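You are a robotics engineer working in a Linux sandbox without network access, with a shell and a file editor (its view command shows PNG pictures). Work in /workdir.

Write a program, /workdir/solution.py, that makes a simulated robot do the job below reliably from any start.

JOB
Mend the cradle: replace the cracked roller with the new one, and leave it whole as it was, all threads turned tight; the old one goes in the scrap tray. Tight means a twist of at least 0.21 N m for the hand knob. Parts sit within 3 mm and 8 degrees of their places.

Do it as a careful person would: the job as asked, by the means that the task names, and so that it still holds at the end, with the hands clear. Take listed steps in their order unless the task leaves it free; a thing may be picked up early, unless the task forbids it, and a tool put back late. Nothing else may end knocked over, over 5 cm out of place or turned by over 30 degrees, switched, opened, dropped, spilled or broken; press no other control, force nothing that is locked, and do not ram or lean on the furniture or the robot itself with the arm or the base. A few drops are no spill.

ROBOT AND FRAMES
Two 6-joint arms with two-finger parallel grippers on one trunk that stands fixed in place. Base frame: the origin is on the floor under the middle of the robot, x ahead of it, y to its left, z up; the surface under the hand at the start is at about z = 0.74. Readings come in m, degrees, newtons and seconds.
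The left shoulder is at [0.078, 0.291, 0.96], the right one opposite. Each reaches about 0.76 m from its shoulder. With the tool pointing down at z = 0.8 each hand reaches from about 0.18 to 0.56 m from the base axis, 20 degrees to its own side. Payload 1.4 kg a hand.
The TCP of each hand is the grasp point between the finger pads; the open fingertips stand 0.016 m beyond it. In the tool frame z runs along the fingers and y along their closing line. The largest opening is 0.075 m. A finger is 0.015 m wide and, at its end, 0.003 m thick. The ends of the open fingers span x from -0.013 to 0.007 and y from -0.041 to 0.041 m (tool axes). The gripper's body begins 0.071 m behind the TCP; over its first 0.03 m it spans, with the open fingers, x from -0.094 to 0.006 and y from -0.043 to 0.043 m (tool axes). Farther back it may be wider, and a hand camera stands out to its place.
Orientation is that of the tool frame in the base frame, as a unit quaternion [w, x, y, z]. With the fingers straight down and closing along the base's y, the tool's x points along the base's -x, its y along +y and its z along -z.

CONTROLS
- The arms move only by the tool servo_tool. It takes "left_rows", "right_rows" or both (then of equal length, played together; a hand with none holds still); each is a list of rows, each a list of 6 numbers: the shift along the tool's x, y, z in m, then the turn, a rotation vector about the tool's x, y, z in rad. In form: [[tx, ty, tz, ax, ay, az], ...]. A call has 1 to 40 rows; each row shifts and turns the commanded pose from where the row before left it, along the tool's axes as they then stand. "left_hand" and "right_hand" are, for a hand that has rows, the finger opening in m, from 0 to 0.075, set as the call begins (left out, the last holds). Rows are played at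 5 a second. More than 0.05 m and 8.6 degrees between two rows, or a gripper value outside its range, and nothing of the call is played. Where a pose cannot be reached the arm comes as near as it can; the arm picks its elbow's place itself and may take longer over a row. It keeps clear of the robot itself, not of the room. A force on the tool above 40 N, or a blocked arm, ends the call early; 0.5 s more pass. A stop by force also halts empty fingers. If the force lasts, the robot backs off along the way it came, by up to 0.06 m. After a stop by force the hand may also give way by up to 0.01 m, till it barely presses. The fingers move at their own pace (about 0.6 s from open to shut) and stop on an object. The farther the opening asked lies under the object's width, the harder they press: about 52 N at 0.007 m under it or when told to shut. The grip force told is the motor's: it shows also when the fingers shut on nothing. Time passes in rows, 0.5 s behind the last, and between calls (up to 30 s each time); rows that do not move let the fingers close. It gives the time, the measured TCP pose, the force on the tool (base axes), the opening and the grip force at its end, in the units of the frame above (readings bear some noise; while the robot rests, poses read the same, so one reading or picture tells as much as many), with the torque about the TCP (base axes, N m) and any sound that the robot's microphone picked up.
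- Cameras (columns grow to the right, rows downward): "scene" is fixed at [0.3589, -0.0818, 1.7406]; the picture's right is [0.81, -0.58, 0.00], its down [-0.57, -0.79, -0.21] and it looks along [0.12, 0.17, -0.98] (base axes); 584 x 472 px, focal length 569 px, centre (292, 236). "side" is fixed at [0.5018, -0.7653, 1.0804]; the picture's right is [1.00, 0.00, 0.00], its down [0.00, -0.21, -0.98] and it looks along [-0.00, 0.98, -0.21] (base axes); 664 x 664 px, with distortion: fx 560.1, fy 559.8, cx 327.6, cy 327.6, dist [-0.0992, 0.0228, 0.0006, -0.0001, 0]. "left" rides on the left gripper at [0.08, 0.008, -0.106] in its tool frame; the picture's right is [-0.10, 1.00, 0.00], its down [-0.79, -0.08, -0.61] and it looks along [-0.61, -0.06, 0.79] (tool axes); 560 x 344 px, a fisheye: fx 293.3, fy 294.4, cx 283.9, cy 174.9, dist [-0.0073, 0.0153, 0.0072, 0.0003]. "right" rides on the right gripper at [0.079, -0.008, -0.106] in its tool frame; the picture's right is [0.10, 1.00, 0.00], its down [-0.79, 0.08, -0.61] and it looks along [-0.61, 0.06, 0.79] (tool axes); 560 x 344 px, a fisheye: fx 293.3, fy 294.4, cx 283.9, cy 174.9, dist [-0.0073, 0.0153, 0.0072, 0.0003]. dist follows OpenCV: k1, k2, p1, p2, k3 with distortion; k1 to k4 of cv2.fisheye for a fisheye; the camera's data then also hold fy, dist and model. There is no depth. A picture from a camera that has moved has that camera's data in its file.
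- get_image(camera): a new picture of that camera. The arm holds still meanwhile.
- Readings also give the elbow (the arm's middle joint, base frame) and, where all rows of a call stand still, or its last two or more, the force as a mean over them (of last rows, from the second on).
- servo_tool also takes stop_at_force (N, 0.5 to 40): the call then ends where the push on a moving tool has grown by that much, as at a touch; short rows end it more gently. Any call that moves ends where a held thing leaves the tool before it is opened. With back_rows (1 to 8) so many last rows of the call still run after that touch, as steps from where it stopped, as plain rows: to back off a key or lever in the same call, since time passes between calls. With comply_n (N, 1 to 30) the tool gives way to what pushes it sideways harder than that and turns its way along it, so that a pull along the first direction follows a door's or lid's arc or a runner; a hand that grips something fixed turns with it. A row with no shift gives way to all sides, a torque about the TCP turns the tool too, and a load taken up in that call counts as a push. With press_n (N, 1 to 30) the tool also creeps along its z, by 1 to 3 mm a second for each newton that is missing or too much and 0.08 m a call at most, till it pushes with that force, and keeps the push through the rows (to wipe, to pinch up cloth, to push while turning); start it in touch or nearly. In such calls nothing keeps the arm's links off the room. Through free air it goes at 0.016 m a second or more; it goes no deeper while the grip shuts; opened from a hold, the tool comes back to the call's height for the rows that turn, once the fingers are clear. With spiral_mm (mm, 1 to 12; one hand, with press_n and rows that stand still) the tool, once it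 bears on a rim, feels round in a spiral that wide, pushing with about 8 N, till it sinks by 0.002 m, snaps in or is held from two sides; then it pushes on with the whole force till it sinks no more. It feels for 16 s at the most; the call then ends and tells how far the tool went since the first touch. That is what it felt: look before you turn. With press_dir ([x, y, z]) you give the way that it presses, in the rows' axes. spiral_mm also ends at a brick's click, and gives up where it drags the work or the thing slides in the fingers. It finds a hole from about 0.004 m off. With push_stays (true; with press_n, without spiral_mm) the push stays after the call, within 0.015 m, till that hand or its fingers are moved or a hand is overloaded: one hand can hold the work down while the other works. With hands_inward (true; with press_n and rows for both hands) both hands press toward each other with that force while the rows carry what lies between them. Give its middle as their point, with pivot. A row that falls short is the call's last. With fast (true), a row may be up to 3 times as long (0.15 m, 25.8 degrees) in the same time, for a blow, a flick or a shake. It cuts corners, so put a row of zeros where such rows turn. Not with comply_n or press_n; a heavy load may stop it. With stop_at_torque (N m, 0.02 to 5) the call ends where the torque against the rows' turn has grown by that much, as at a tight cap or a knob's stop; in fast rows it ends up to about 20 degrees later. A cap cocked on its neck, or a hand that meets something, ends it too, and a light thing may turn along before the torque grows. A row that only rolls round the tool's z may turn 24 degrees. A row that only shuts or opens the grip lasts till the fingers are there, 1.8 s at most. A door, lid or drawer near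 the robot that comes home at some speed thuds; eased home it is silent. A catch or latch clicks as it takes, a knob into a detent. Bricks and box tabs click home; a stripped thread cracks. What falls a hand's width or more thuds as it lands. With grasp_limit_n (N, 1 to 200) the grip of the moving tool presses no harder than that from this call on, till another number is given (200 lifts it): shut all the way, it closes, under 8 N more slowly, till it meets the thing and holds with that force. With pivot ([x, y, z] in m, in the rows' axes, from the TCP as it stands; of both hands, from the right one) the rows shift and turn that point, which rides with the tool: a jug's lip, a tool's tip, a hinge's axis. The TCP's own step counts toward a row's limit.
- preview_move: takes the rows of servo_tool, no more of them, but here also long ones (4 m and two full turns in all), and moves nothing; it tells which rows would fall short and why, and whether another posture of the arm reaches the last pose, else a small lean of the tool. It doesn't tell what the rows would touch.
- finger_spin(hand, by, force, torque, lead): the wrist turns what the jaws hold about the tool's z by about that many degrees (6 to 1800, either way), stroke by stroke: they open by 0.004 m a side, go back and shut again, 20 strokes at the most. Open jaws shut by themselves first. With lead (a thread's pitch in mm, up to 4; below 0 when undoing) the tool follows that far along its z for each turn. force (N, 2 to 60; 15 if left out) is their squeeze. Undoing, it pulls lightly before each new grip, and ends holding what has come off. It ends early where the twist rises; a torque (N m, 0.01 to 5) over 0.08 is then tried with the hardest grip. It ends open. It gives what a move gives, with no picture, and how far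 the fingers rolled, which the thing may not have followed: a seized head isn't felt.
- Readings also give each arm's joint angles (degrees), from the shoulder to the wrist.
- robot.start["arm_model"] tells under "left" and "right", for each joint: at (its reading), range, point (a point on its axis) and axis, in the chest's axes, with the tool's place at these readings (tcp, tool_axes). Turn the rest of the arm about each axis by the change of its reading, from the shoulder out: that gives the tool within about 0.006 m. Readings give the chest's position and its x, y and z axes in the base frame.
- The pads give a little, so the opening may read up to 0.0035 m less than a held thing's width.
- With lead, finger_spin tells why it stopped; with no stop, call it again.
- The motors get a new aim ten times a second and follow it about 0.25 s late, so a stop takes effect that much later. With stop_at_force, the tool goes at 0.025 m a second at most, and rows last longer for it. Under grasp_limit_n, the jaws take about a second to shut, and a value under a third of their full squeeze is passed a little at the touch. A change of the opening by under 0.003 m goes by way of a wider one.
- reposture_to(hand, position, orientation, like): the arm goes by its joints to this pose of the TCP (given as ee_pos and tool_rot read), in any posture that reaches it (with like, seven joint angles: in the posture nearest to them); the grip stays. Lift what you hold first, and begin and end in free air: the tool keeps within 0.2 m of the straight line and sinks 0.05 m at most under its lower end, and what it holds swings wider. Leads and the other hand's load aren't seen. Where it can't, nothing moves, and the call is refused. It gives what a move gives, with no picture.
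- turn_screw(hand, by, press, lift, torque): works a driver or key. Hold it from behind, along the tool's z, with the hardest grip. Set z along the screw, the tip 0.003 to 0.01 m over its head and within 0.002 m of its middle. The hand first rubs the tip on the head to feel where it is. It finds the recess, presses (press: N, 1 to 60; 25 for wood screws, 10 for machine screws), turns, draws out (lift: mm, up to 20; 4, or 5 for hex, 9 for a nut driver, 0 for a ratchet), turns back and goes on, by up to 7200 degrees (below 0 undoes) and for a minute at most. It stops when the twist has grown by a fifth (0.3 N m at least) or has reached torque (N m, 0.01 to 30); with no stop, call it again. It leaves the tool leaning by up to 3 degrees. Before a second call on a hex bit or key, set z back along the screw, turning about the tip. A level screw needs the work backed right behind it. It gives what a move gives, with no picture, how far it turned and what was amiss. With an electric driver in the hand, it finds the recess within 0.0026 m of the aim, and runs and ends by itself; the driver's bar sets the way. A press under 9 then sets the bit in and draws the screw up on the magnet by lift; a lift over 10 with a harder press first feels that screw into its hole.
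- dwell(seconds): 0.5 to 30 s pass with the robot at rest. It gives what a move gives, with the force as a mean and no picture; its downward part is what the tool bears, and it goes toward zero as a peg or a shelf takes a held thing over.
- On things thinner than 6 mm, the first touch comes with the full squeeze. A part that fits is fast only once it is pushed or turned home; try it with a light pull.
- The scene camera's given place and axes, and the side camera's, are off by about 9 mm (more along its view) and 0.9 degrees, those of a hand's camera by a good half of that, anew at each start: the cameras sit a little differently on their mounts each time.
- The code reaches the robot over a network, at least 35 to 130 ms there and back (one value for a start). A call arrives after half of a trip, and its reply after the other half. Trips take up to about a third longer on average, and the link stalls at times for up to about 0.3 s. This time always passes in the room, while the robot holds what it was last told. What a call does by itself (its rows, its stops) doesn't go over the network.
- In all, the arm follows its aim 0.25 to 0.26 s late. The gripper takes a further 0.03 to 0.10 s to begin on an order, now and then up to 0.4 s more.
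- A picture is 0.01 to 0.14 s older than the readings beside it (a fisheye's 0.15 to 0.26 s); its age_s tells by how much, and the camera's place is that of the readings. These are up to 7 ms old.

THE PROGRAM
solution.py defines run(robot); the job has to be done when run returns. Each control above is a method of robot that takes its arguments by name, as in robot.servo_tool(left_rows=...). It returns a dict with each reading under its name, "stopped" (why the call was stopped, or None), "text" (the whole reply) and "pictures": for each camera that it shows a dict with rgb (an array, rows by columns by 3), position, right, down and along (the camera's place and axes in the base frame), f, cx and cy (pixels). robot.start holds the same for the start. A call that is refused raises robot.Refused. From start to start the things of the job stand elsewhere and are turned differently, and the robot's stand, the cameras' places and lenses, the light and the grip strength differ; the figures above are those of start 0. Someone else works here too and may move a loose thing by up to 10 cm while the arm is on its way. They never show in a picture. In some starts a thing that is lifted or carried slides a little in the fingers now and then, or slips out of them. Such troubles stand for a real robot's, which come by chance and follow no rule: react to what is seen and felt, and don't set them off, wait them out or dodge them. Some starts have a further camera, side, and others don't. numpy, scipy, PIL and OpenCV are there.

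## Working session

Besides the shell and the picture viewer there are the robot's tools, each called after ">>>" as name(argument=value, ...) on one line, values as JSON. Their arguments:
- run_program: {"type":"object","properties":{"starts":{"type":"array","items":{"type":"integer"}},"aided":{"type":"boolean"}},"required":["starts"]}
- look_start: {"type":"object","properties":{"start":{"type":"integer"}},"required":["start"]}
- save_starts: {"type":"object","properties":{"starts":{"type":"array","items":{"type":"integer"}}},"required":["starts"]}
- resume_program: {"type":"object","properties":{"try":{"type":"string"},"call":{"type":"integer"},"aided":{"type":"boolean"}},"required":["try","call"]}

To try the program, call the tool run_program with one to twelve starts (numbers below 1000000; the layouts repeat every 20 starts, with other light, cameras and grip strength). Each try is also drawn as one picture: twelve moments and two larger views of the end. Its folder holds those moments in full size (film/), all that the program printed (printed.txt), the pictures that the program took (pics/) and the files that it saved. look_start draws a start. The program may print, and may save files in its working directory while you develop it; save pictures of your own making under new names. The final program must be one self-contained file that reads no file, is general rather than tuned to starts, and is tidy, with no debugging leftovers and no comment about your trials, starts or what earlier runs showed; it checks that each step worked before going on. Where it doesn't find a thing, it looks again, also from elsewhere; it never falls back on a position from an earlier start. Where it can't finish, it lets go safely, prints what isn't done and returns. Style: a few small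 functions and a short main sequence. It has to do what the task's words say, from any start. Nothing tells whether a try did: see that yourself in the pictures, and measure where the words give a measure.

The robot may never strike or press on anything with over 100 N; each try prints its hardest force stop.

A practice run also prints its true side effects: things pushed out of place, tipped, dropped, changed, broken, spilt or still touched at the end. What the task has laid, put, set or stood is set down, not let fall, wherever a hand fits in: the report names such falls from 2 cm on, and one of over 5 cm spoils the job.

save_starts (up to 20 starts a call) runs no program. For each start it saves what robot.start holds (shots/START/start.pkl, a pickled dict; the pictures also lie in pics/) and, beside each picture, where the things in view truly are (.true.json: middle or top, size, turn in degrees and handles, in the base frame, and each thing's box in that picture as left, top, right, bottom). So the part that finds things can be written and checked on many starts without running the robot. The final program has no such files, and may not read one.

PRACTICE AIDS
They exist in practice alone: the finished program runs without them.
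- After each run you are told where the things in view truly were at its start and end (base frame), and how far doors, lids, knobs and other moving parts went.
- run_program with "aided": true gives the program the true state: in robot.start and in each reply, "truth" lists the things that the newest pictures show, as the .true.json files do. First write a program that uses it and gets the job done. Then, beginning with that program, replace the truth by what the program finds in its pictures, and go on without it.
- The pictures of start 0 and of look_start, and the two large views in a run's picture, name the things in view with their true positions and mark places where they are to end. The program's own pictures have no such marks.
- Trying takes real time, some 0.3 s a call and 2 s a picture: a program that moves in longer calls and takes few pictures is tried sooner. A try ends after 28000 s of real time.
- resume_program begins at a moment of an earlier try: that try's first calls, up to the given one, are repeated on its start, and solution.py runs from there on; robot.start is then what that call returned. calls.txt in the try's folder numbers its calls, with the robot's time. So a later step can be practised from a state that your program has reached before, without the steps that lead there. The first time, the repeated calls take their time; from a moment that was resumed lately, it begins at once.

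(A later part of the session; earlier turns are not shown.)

>>> run_program(starts=[300,301,302,303,304,305,306,307,308,309,310,311])

```text
start 300: the program ran to its end; ended at 2176 s after 1241 calls; force stops 0; side effects: none; picture: runs/031_start300/film.png
truly, at the start (base frame, m): roller cradle middle [0.475, 0.062, 0.775], turned -28.0 degrees; roller middle [0.426, 0.088, 0.782], turned -28.0 degrees; roller middle [0.745, -0.066, 0.764], turned -24.0 degrees; roller middle [0.524, 0.035, 0.782], turned -28.0 degrees; keeper frame middle [0.475, 0.062, 0.807], turned -28.0 degrees; hand knob middle [0.385, 0.11, 0.806], turned -28.0 degrees; hand knob middle [0.565, 0.013, 0.806], turned -28.0 degrees; cracked roller middle [0.475, 0.062, 0.782], turned -28.0 degrees; turn scrap top [0.322, 0.246, 0.744], turned -60.0 degrees; scrap tray middle [0.322, 0.246, 0.757], turned -60.0 degrees
truly, at the end (base frame, m): roller cradle middle [0.475, 0.061, 0.775], turned -29.0 degrees; roller middle [0.425, 0.088, 0.782], turned -29.0 degrees; roller middle [0.474, 0.061, 0.782], turned -28.0 degrees; roller middle [0.524, 0.034, 0.782], turned -29.0 degrees; keeper frame middle [0.475, 0.061, 0.807], turned -29.0 degrees; hand knob middle [0.386, 0.109, 0.806], turned 4.0 degrees; hand knob middle [0.565, 0.012, 0.806], turned 55.0 degrees; cracked roller middle [0.325, 0.25, 0.768], turned 121.0 degrees; turn scrap top [0.322, 0.246, 0.744], turned -60.0 degrees; scrap tray middle [0.322, 0.246, 0.757], turned -60.0 degrees
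The cradle is mended.

start 301: the program ran to its end; ended at 1928 s after 1031 calls; force stops 0; side effects: none; picture: runs/031_start301/film.png
truly, at the start (base frame, m): roller cradle middle [0.479, 0.114, 0.775], turned -22.0 degrees; roller middle [0.427, 0.134, 0.782], turned -22.0 degrees; roller middle [0.586, -0.117, 0.764], turned -137.0 degrees; roller middle [0.53, 0.093, 0.782], turned -22.0 degrees; keeper frame middle [0.479, 0.114, 0.807], turned -22.0 degrees; hand knob middle [0.384, 0.152, 0.806], turned -22.0 degrees; hand knob middle [0.573, 0.076, 0.806], turned -22.0 degrees; cracked roller middle [0.479, 0.114, 0.782], turned -22.0 degrees; turn scrap top [0.264, 0.291, 0.744], turned -84.0 degrees; scrap tray middle [0.264, 0.291, 0.757], turned -84.0 degrees; roller leaflet middle [0.681, 0.311, 0.873], turned -36.0 degrees
truly, at the end (base frame, m): roller cradle middle [0.479, 0.114, 0.775], turned -22.0 degrees; roller middle [0.426, 0.135, 0.782], turned -22.0 degrees; roller middle [0.479, 0.114, 0.782], turned -22.0 degrees; roller middle [0.53, 0.093, 0.782], turned -22.0 degrees; keeper frame middle [0.478, 0.114, 0.807], turned -21.0 degrees; hand knob middle [0.384, 0.151, 0.806], turned -131.0 degrees; hand knob middle [0.574, 0.076, 0.806], turned -104.0 degrees; cracked roller middle [0.28, 0.297, 0.768], turned 97.0 degrees; turn scrap top [0.264, 0.291, 0.744], turned -84.0 degrees; scrap tray middle [0.264, 0.291, 0.757], turned -84.0 degrees
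The cradle is mended.

start 302: the program ran to its end; ended at 2323 s after 1282 calls; force stops 0; side effects: none; picture: runs/031_start302/film.png
truly, at the start (base frame, m): roller cradle middle [0.443, -0.042, 0.775], turned -1.0 degrees; roller middle [0.387, -0.041, 0.782], turned -1.0 degrees; roller middle [0.742, -0.207, 0.767], turned -145.0 degrees; roller middle [0.499, -0.043, 0.782], turned -1.0 degrees; keeper frame middle [0.443, -0.042, 0.807], turned -1.0 degrees; hand knob middle [0.341, -0.04, 0.806], turned -1.0 degrees; hand knob middle [0.545, -0.044, 0.806], turned -1.0 degrees; cracked roller middle [0.443, -0.042, 0.782], turned -1.0 degrees; turn scrap top [0.301, 0.195, 0.744], turned -51.0 degrees; scrap tray middle [0.301, 0.195, 0.757], turned -51.0 degrees; roller leaflet middle [0.674, 0.199, 0.873], turned -34.0 degrees
truly, at the end (base frame, m): roller cradle middle [0.444, -0.042, 0.775], turned -1.0 degrees; roller middle [0.388, -0.041, 0.782], turned -1.0 degrees; roller middle [0.443, -0.042, 0.782], turned -1.0 degrees; roller middle [0.5, -0.043, 0.782], turned -1.0 degrees; keeper frame middle [0.444, -0.043, 0.807], turned -1.0 degrees; hand knob middle [0.342, -0.04, 0.806], turned -4.0 degrees; hand knob middle [0.546, -0.044, 0.806], turned -138.0 degrees; cracked roller middle [0.291, 0.193, 0.768], turned -51.0 degrees; turn scrap top [0.301, 0.195, 0.744], turned -51.0 degrees
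Trouble: the keeper frame does not go into its place
The cradle is mended.

start 303: the program ran to its end; ended at 2360 s after 1363 calls; force stops 0; side effects: none; picture: runs/031_start303/film.png
truly, at the start (base frame, m): roller cradle middle [0.498, 0.052, 0.775], turned -7.0 degrees; roller middle [0.442, 0.06, 0.782], turned -7.0 degrees; roller middle [0.755, -0.112, 0.767], turned 85.0 degrees; roller middle [0.553, 0.045, 0.782], turned -7.0 degrees; keeper frame middle [0.498, 0.052, 0.807], turned -7.0 degrees; hand knob middle [0.396, 0.065, 0.806], turned -7.0 degrees; hand knob middle [0.599, 0.039, 0.806], turned -7.0 degrees; cracked roller middle [0.498, 0.052, 0.782], turned -7.0 degrees; turn scrap top [0.23, 0.396, 0.744], turned -67.0 degrees; scrap tray middle [0.23, 0.396, 0.757], turned -67.0 degrees
truly, at the end (base frame, m): roller cradle middle [0.498, 0.052, 0.775], turned -7.0 degrees; roller middle [0.443, 0.059, 0.782], turned -7.0 degrees; roller middle [0.497, 0.053, 0.782], turned -7.0 degrees; roller middle [0.554, 0.045, 0.782], turned -7.0 degrees; keeper frame middle [0.497, 0.052, 0.807], turned -7.0 degrees; hand knob middle [0.397, 0.065, 0.806], turned -113.0 degrees; hand knob middle [0.599, 0.039, 0.806], turned -19.0 degrees; cracked roller middle [0.27, 0.414, 0.768], turned -67.0 degrees; turn scrap top [0.258, 0.409, 0.744], turned -67.0 degrees; scrap tray middle [0.258, 0.409, 0.757], turned -67.0 degrees
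Trouble: the keeper frame is not where it was
The cradle is mended.

start 304: the program ran to its end; ended at 2636 s after 1578 calls; force stops 0; side effects: none; picture: runs/031_start304/film.png
truly, at the start (base frame, m): roller cradle middle [0.427, 0.111, 0.775], turned -33.0 degrees; roller middle [0.38, 0.141, 0.782], turned -33.0 degrees; roller middle [0.629, -0.034, 0.764], turned 48.0 degrees; roller middle [0.474, 0.08, 0.782], turned -33.0 degrees; keeper frame middle [0.427, 0.111, 0.807], turned -33.0 degrees; hand knob middle [0.341, 0.166, 0.806], turned -33.0 degrees; hand knob middle [0.512, 0.055, 0.806], turned -33.0 degrees; cracked roller middle [0.427, 0.111, 0.782], turned -33.0 degrees; turn scrap top [0.233, 0.237, 0.744], turned -28.0 degrees; scrap tray middle [0.233, 0.237, 0.757], turned -28.0 degrees; roller leaflet middle [0.702, 0.176, 0.873], turned -42.0 degrees
truly, at the end (base frame, m): roller cradle middle [0.427, 0.111, 0.775], turned -33.0 degrees; roller middle [0.38, 0.141, 0.782], turned -33.0 degrees; roller middle [0.427, 0.111, 0.782], turned 147.0 degrees; roller middle [0.474, 0.081, 0.782], turned -33.0 degrees; keeper frame middle [0.427, 0.111, 0.807], turned -33.0 degrees; hand knob middle [0.341, 0.166, 0.806], turned 3.0 degrees; hand knob middle [0.513, 0.055, 0.806], turned 9.0 degrees; cracked roller middle [0.223, 0.244, 0.768], turned -28.0 degrees; turn scrap top [0.233, 0.236, 0.744], turned -28.0 degrees; scrap tray middle [0.233, 0.236, 0.757], turned -28.0 degrees
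Trouble: the cracked roller is not where it was
Trouble: the hand knob is not where it was
Trouble: a hand knob does not go onto its stud
Trouble: a hand knob does not go onto its stud
The cradle is mended.

start 305: the program ran to its end; ended at 1796 s after 1047 calls; force stops 0; side effects: none; picture: runs/031_start305/film.png
truly, at the start (base frame, m): roller cradle middle [0.489, 0.133, 0.775], turned -72.0 degrees; roller middle [0.472, 0.186, 0.782], turned -72.0 degrees; roller middle [0.748, -0.184, 0.767], turned 99.0 degrees; roller middle [0.507, 0.08, 0.782], turned -72.0 degrees; keeper frame middle [0.489, 0.133, 0.807], turned -72.0 degrees; hand knob middle [0.458, 0.23, 0.806], turned -72.0 degrees; hand knob middle [0.521, 0.036, 0.806], turned -72.0 degrees; cracked roller middle [0.489, 0.133, 0.782], turned -72.0 degrees; turn scrap top [0.283, 0.277, 0.744], turned -17.0 degrees; scrap tray middle [0.283, 0.277, 0.757], turned -17.0 degrees; roller leaflet middle [0.71, 0.303, 0.873], turned -37.0 degrees
truly, at the end (base frame, m): roller cradle middle [0.49, 0.133, 0.775], turned -72.0 degrees; roller middle [0.473, 0.187, 0.782], turned -72.0 degrees; roller middle [0.489, 0.132, 0.782], turned -72.0 degrees; roller middle [0.507, 0.08, 0.782], turned -72.0 degrees; keeper frame middle [0.491, 0.133, 0.807], turned -72.0 degrees; hand knob middle [0.459, 0.23, 0.806], turned -9.0 degrees; hand knob middle [0.521, 0.035, 0.806], turned -148.0 degrees; cracked roller middle [0.285, 0.278, 0.768], turned -17.0 degrees; turn scrap top [0.283, 0.277, 0.744], turned -17.0 degrees; scrap tray middle [0.283, 0.277, 0.757], turned -17.0 degrees
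The cradle is mended.

start 306: the program ran to its end; ended at 1524 s after 959 calls; force stops 0; side effects: none; picture: runs/031_start306/film.png
truly, at the start (base frame, m): roller cradle middle [0.428, -0.221, 0.775], turned -72.0 degrees; roller middle [0.41, -0.168, 0.782], turned -72.0 degrees; roller middle [0.329, -0.448, 0.764], turned 102.0 degrees; roller middle [0.445, -0.274, 0.782], turned -72.0 degrees; keeper frame middle [0.428, -0.221, 0.807], turned -72.0 degrees; hand knob middle [0.396, -0.124, 0.806], turned -72.0 degrees; hand knob middle [0.459, -0.318, 0.806], turned -72.0 degrees; cracked roller middle [0.428, -0.221, 0.782], turned -72.0 degrees; turn scrap top [0.307, 0.029, 0.744], turned -112.0 degrees; scrap tray middle [0.307, 0.029, 0.757], turned -112.0 degrees; spares tray middle [0.376, -0.648, 0.746], turned -103.0 degrees; roller leaflet middle [0.683, -0.301, 0.873], turned -87.0 degrees
truly, at the end (base frame, m): roller cradle middle [0.428, -0.22, 0.775], turned -72.0 degrees; roller middle [0.411, -0.168, 0.782], turned -72.0 degrees; roller middle [0.428, -0.22, 0.782], turned 108.0 degrees; roller middle [0.445, -0.274, 0.782], turned -72.0 degrees; keeper frame middle [0.427, -0.221, 0.807], turned -72.0 degrees; hand knob middle [0.396, -0.123, 0.806], turned -167.0 degrees; hand knob middle [0.459, -0.317, 0.806], turned -3.0 degrees; cracked roller middle [0.313, 0.027, 0.768], turned -112.0 degrees; turn scrap top [0.307, 0.029, 0.744], turned -112.0 degrees; spares tray middle [0.376, -0.648, 0.746], turned -103.0 degrees
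The cradle is mended.

start 307: the program ran to its end; ended at 1412 s after 890 calls; force stops 0; side effects: none; picture: runs/031_start307/film.png
truly, at the start (base frame, m): roller cradle middle [0.466, -0.368, 0.775], turned -81.0 degrees; roller middle [0.458, -0.312, 0.782], turned -81.0 degrees; roller middle [0.5, -0.654, 0.764], turned -80.0 degrees; roller middle [0.475, -0.423, 0.782], turned -81.0 degrees; keeper frame middle [0.466, -0.368, 0.807], turned -81.0 degrees; hand knob middle [0.451, -0.267, 0.806], turned -81.0 degrees; hand knob middle [0.482, -0.469, 0.806], turned -81.0 degrees; cracked roller middle [0.466, -0.368, 0.782], turned -81.0 degrees; turn scrap top [0.46, 0.079, 0.744], turned -108.0 degrees; scrap tray middle [0.46, 0.079, 0.757], turned -108.0 degrees; spares tray middle [0.44, -0.565, 0.746], turned -90.0 degrees
truly, at the end (base frame, m): roller cradle middle [0.467, -0.368, 0.775], turned -81.0 degrees; roller middle [0.458, -0.312, 0.782], turned -81.0 degrees; roller middle [0.468, -0.368, 0.782], turned -81.0 degrees; roller middle [0.476, -0.422, 0.782], turned -81.0 degrees; keeper frame middle [0.468, -0.369, 0.807], turned -81.0 degrees; hand knob middle [0.451, -0.267, 0.806], turned 137.0 degrees; hand knob middle [0.483, -0.469, 0.806], turned 5.0 degrees; cracked roller middle [0.453, 0.075, 0.768], turned -109.0 degrees; turn scrap top [0.46, 0.079, 0.744], turned -108.0 degrees; spares tray middle [0.44, -0.565, 0.746], turned -90.0 degrees
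Trouble: the cracked roller is not where it was
The cradle is mended.

start 308: the program ran to its end; ended at 2219 s after 1345 calls; force stops 0; side effects: none; picture: runs/031_start308/film.png
truly, at the start (base frame, m): roller cradle middle [0.479, 0.087, 0.775], turned -34.0 degrees; roller middle [0.433, 0.118, 0.782], turned -34.0 degrees; roller middle [0.644, -0.086, 0.764], turned 77.0 degrees; roller middle [0.526, 0.055, 0.782], turned -34.0 degrees; keeper frame middle [0.479, 0.087, 0.807], turned -34.0 degrees; hand knob middle [0.395, 0.144, 0.806], turned -34.0 degrees; hand knob middle [0.564, 0.03, 0.806], turned -34.0 degrees; cracked roller middle [0.479, 0.087, 0.782], turned -34.0 degrees; turn scrap top [0.26, 0.225, 0.744], turned -39.0 degrees; scrap tray middle [0.26, 0.225, 0.757], turned -39.0 degrees
truly, at the end (base frame, m): roller cradle middle [0.48, 0.087, 0.775], turned -34.0 degrees; roller middle [0.433, 0.118, 0.782], turned -34.0 degrees; roller middle [0.48, 0.086, 0.782], turned -34.0 degrees; roller middle [0.525, 0.056, 0.782], turned -34.0 degrees; keeper frame middle [0.479, 0.086, 0.807], turned -34.0 degrees; hand knob middle [0.395, 0.144, 0.806], turned 50.0 degrees; hand knob middle [0.564, 0.029, 0.806], turned -18.0 degrees; cracked roller middle [0.274, 0.216, 0.768], turned 141.0 degrees; turn scrap top [0.26, 0.225, 0.744], turned -39.0 degrees; scrap tray middle [0.26, 0.225, 0.757], turned -39.0 degrees
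Trouble: the new roller is not where it was
The cradle is mended.

start 309: the program ran to its end; ended at 2406 s after 1364 calls; force stops 0; side effects: none; picture: runs/031_start309/film.png
truly, at the start (base frame, m): roller cradle middle [0.504, 0.057, 0.775], turned -24.0 degrees; roller middle [0.453, 0.08, 0.782], turned -24.0 degrees; roller middle [0.746, -0.235, 0.767], turned -168.0 degrees; roller middle [0.556, 0.035, 0.782], turned -24.0 degrees; keeper frame middle [0.504, 0.057, 0.807], turned -24.0 degrees; hand knob middle [0.411, 0.098, 0.806], turned -24.0 degrees; hand knob middle [0.598, 0.016, 0.806], turned -24.0 degrees; cracked roller middle [0.504, 0.057, 0.782], turned -24.0 degrees; turn scrap top [0.269, 0.165, 0.744], turned -51.0 degrees; scrap tray middle [0.269, 0.165, 0.757], turned -51.0 degrees; roller leaflet middle [0.66, 0.301, 0.873], turned -40.0 degrees
truly, at the end (base frame, m): roller cradle middle [0.504, 0.057, 0.775], turned -24.0 degrees; roller middle [0.452, 0.08, 0.782], turned -24.0 degrees; roller middle [0.504, 0.058, 0.782], turned -24.0 degrees; roller middle [0.554, 0.034, 0.782], turned -24.0 degrees; keeper frame middle [0.503, 0.058, 0.807], turned -24.0 degrees; hand knob middle [0.41, 0.098, 0.806], turned 14.0 degrees; hand knob middle [0.597, 0.015, 0.806], turned -73.0 degrees; cracked roller middle [0.275, 0.157, 0.768], turned -51.0 degrees; turn scrap top [0.269, 0.164, 0.744], turned -51.0 degrees
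Trouble: the right arm stopped in row 24 (right hand): the held thing left the tool; the commanded pose is now the measured one
Trouble: the left arm stopped in row 4 (left hand): the held thing left the tool; the commanded pose is now the measured one
The cradle is mended.

start 310: the program ran to its end; ended at 1535 s after 926 calls; force stops 0; side effects: none; picture: runs/031_start310/film.png
truly, at the start (base frame, m): roller cradle middle [0.287, -0.238, 0.775], turned -95.0 degrees; roller middle [0.292, -0.182, 0.782], turned -95.0 degrees; roller middle [0.327, -0.528, 0.768], turned 0.0 degrees; roller middle [0.283, -0.293, 0.782], turned -95.0 degrees; keeper frame middle [0.287, -0.238, 0.807], turned -95.0 degrees; hand knob middle [0.296, -0.136, 0.806], turned -95.0 degrees; hand knob middle [0.279, -0.339, 0.806], turned -95.0 degrees; cracked roller middle [0.287, -0.238, 0.782], turned -95.0 degrees; turn scrap top [0.357, 0.102, 0.744], turned -102.0 degrees; scrap tray middle [0.357, 0.102, 0.757], turned -102.0 degrees; spares tray middle [0.353, -0.564, 0.746], turned -84.0 degrees; roller leaflet middle [0.645, -0.156, 0.873], turned -71.0 degrees
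truly, at the end (base frame, m): roller cradle middle [0.287, -0.237, 0.775], turned -95.0 degrees; roller middle [0.291, -0.181, 0.782], turned -95.0 degrees; roller middle [0.286, -0.236, 0.782], turned 85.0 degrees; roller middle [0.281, -0.292, 0.782], turned -95.0 degrees; keeper frame middle [0.287, -0.238, 0.807], turned -95.0 degrees; hand knob middle [0.296, -0.136, 0.806], turned -8.0 degrees; hand knob middle [0.278, -0.339, 0.806], turned 159.0 degrees; cracked roller middle [0.355, 0.098, 0.768], turned -102.0 degrees; turn scrap top [0.357, 0.102, 0.744], turned -102.0 degrees; spares tray middle [0.353, -0.564, 0.746], turned -84.0 degrees
The cradle is mended.

start 311: the program ran to its end; ended at 2377 s after 1372 calls; force stops 0; side effects: none; picture: runs/031_start311/film.png
truly, at the start (base frame, m): roller cradle middle [0.505, 0.021, 0.775], turned -11.0 degrees; roller middle [0.45, 0.032, 0.782], turned -11.0 degrees; roller middle [0.6, -0.257, 0.767], turned 83.0 degrees; roller middle [0.56, 0.011, 0.782], turned -11.0 degrees; keeper frame middle [0.505, 0.021, 0.807], turned -11.0 degrees; hand knob middle [0.405, 0.041, 0.806], turned -11.0 degrees; hand knob middle [0.605, 0.002, 0.806], turned -11.0 degrees; cracked roller middle [0.505, 0.021, 0.782], turned -11.0 degrees; turn scrap top [0.275, 0.193, 0.744], turned -23.0 degrees; scrap tray middle [0.275, 0.193, 0.757], turned -23.0 degrees; roller leaflet middle [0.638, 0.278, 0.873], turned -44.0 degrees; spares tray middle [0.686, -0.204, 0.746], turned -40.0 degrees
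truly, at the end (base frame, m): roller cradle middle [0.505, 0.021, 0.775], turned -11.0 degrees; roller middle [0.45, 0.032, 0.782], turned -11.0 degrees; roller middle [0.505, 0.021, 0.782], turned 169.0 degrees; roller middle [0.56, 0.011, 0.782], turned -11.0 degrees; keeper frame middle [0.505, 0.021, 0.807], turned -11.0 degrees; hand knob middle [0.405, 0.041, 0.806], turned 35.0 degrees; hand knob middle [0.606, 0.002, 0.806], turned -26.0 degrees; cracked roller middle [0.276, 0.194, 0.768], turned -23.0 degrees; turn scrap top [0.275, 0.193, 0.744], turned -23.0 degrees
The cradle is mended.
```

```bash
cd /workdir && cmp solution.py dev/final_a.py && echo "solution.py = the tested file"; for d in runs/031_start*; do cmp -s $d/solution.py solution.py && echo -n "same " || echo -n "DIFF($d) "; done; echo; ls runs/031_start300 runs/031_start300/film; python - <<'E'
import cv2,glob,numpy as np
print(cv2.imread('/workdir/runs/031_start300/film.png').shape, cv2.imread(sorted(glob.glob('/workdir/runs/031_start300/film/*.png'))[-1]).shape)
E
ls runs/031_start300/pics | tail -4
```

```text
solution.py = the tested file
same same same same same same same same same same same same 
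runs/031_start300:
calls.txt
film
film.png
pics
printed.txt
solution.py

runs/031_start300/film:
00_0s.png
01_56s.png
02_115s.png
03_225s.png
04_347s.png
05_535s.png
06_774s.png
07_955s.png
08_1183s.png
09_1542s.png
10_1897s.png
11_2176s.png
(1000, 1280, 3) (400, 640, 3)
940_left.json
940_left.png
943_left.json
943_left.png
```

View /workdir/runs/031_start304/film.png

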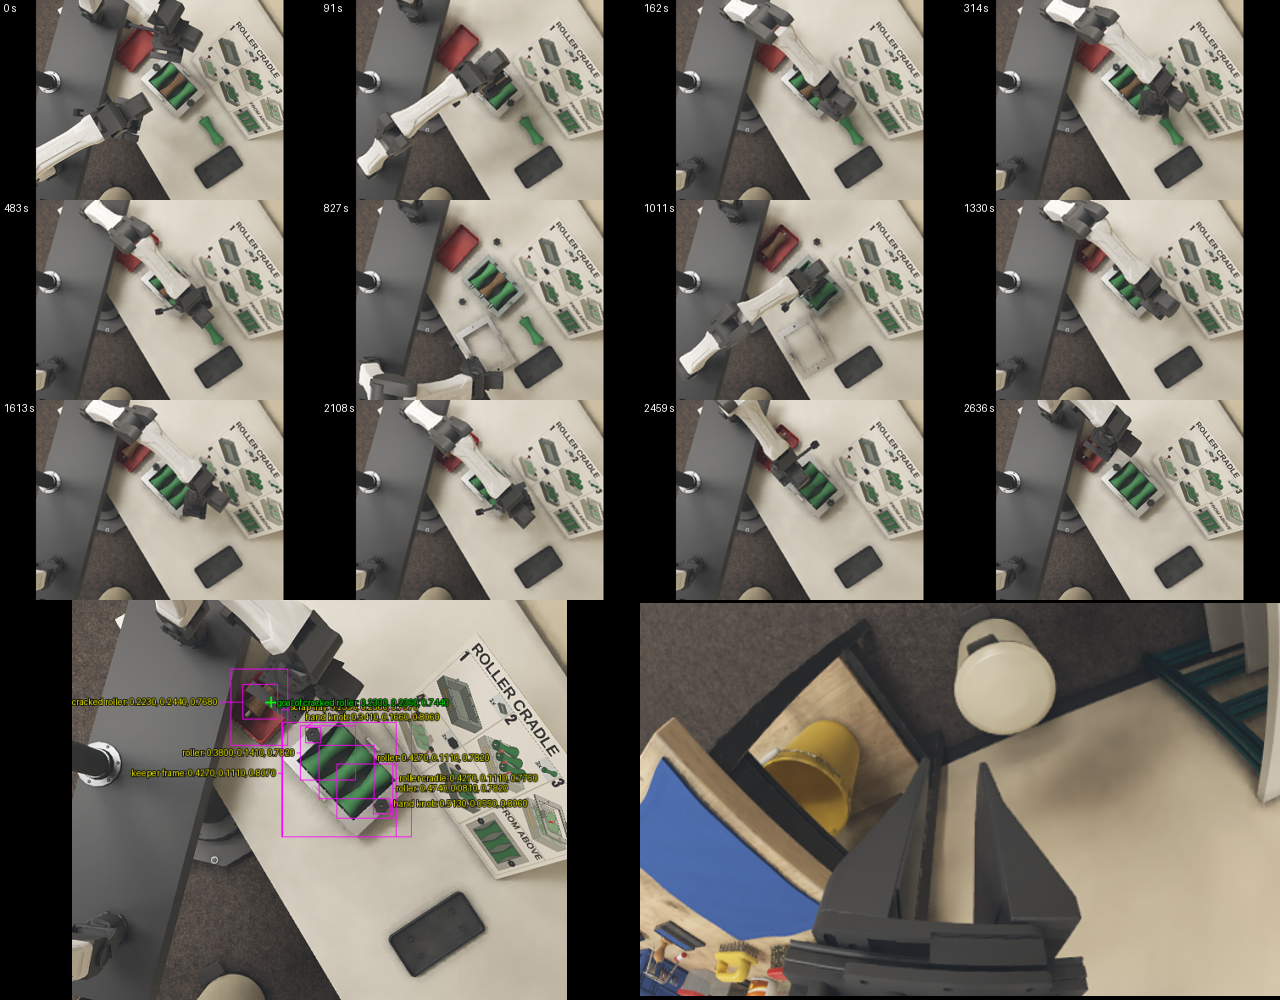

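```bash
cd /workdir; cmp solution.py dev/final_a.py && echo same; wc solution.py; ls runs | tail -15; ls runs/031_start304 runs/031_start304/film
```

```text
same
 1785 10785 87957 solution.py
030_start136
030_start138
030_start157
031_start300
031_start301
031_start302
031_start303
031_start304
031_start305
031_start306
031_start307
031_start308
031_start309
031_start310
031_start311
runs/031_start304:
calls.txt
film
film.png
pics
printed.txt
solution.py

runs/031_start304/film:
00_0s.png
01_91s.png
02_162s.png
03_314s.png
04_483s.png
05_827s.png
06_1011s.png
07_1330s.png
08_1613s.png
09_2108s.png
10_2459s.png
11_2636s.png
```

```bash
cd /workdir; python3 -c "
from PIL import Image, ImageDraw
import glob
ims=[]
for s in range(300,312):
    f=sorted(glob.glob(f'runs/031_start{s}/film/11_*.png'))[0]
    im=Image.open(f).convert('RGB'); ImageDraw.Draw(im).text((5,5),str(s),fill=(255,0,0)); ims.append(im)
w,h=ims[0].size
M=Image.new('RGB',(w*3,h*4))
for i,im in enumerate(ims): M.paste(im,((i%3)*w,(i//3)*h))
M.save('/tmp/ends031.png'); print(M.size)
"; for s in $(seq 300 311); do echo "== $s"; cat runs/031_start$s/printed.txt; done
```

```text
(1920, 1600)
== 300
The cradle is mended.
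== 301
The cradle is mended.
== 302
Trouble: the keeper frame does not go into its place
The cradle is mended.
== 303
Trouble: the keeper frame is not where it was
The cradle is mended.
== 304
Trouble: the cracked roller is not where it was
Trouble: the hand knob is not where it was
Trouble: a hand knob does not go onto its stud
Trouble: a hand knob does not go onto its stud
The cradle is mended.
== 305
The cradle is mended.
== 306
The cradle is mended.
== 307
Trouble: the cracked roller is not where it was
The cradle is mended.
== 308
Trouble: the new roller is not where it was
The cradle is mended.
== 309
Trouble: the right arm stopped in row 24 (right hand): the held thing left the tool; the commanded pose is now the measured one
Trouble: the left arm stopped in row 4 (left hand): the held thing left the tool; the commanded pose is now the measured one
The cradle is mended.
== 310
The cradle is mended.
== 311
The cradle is mended.
```

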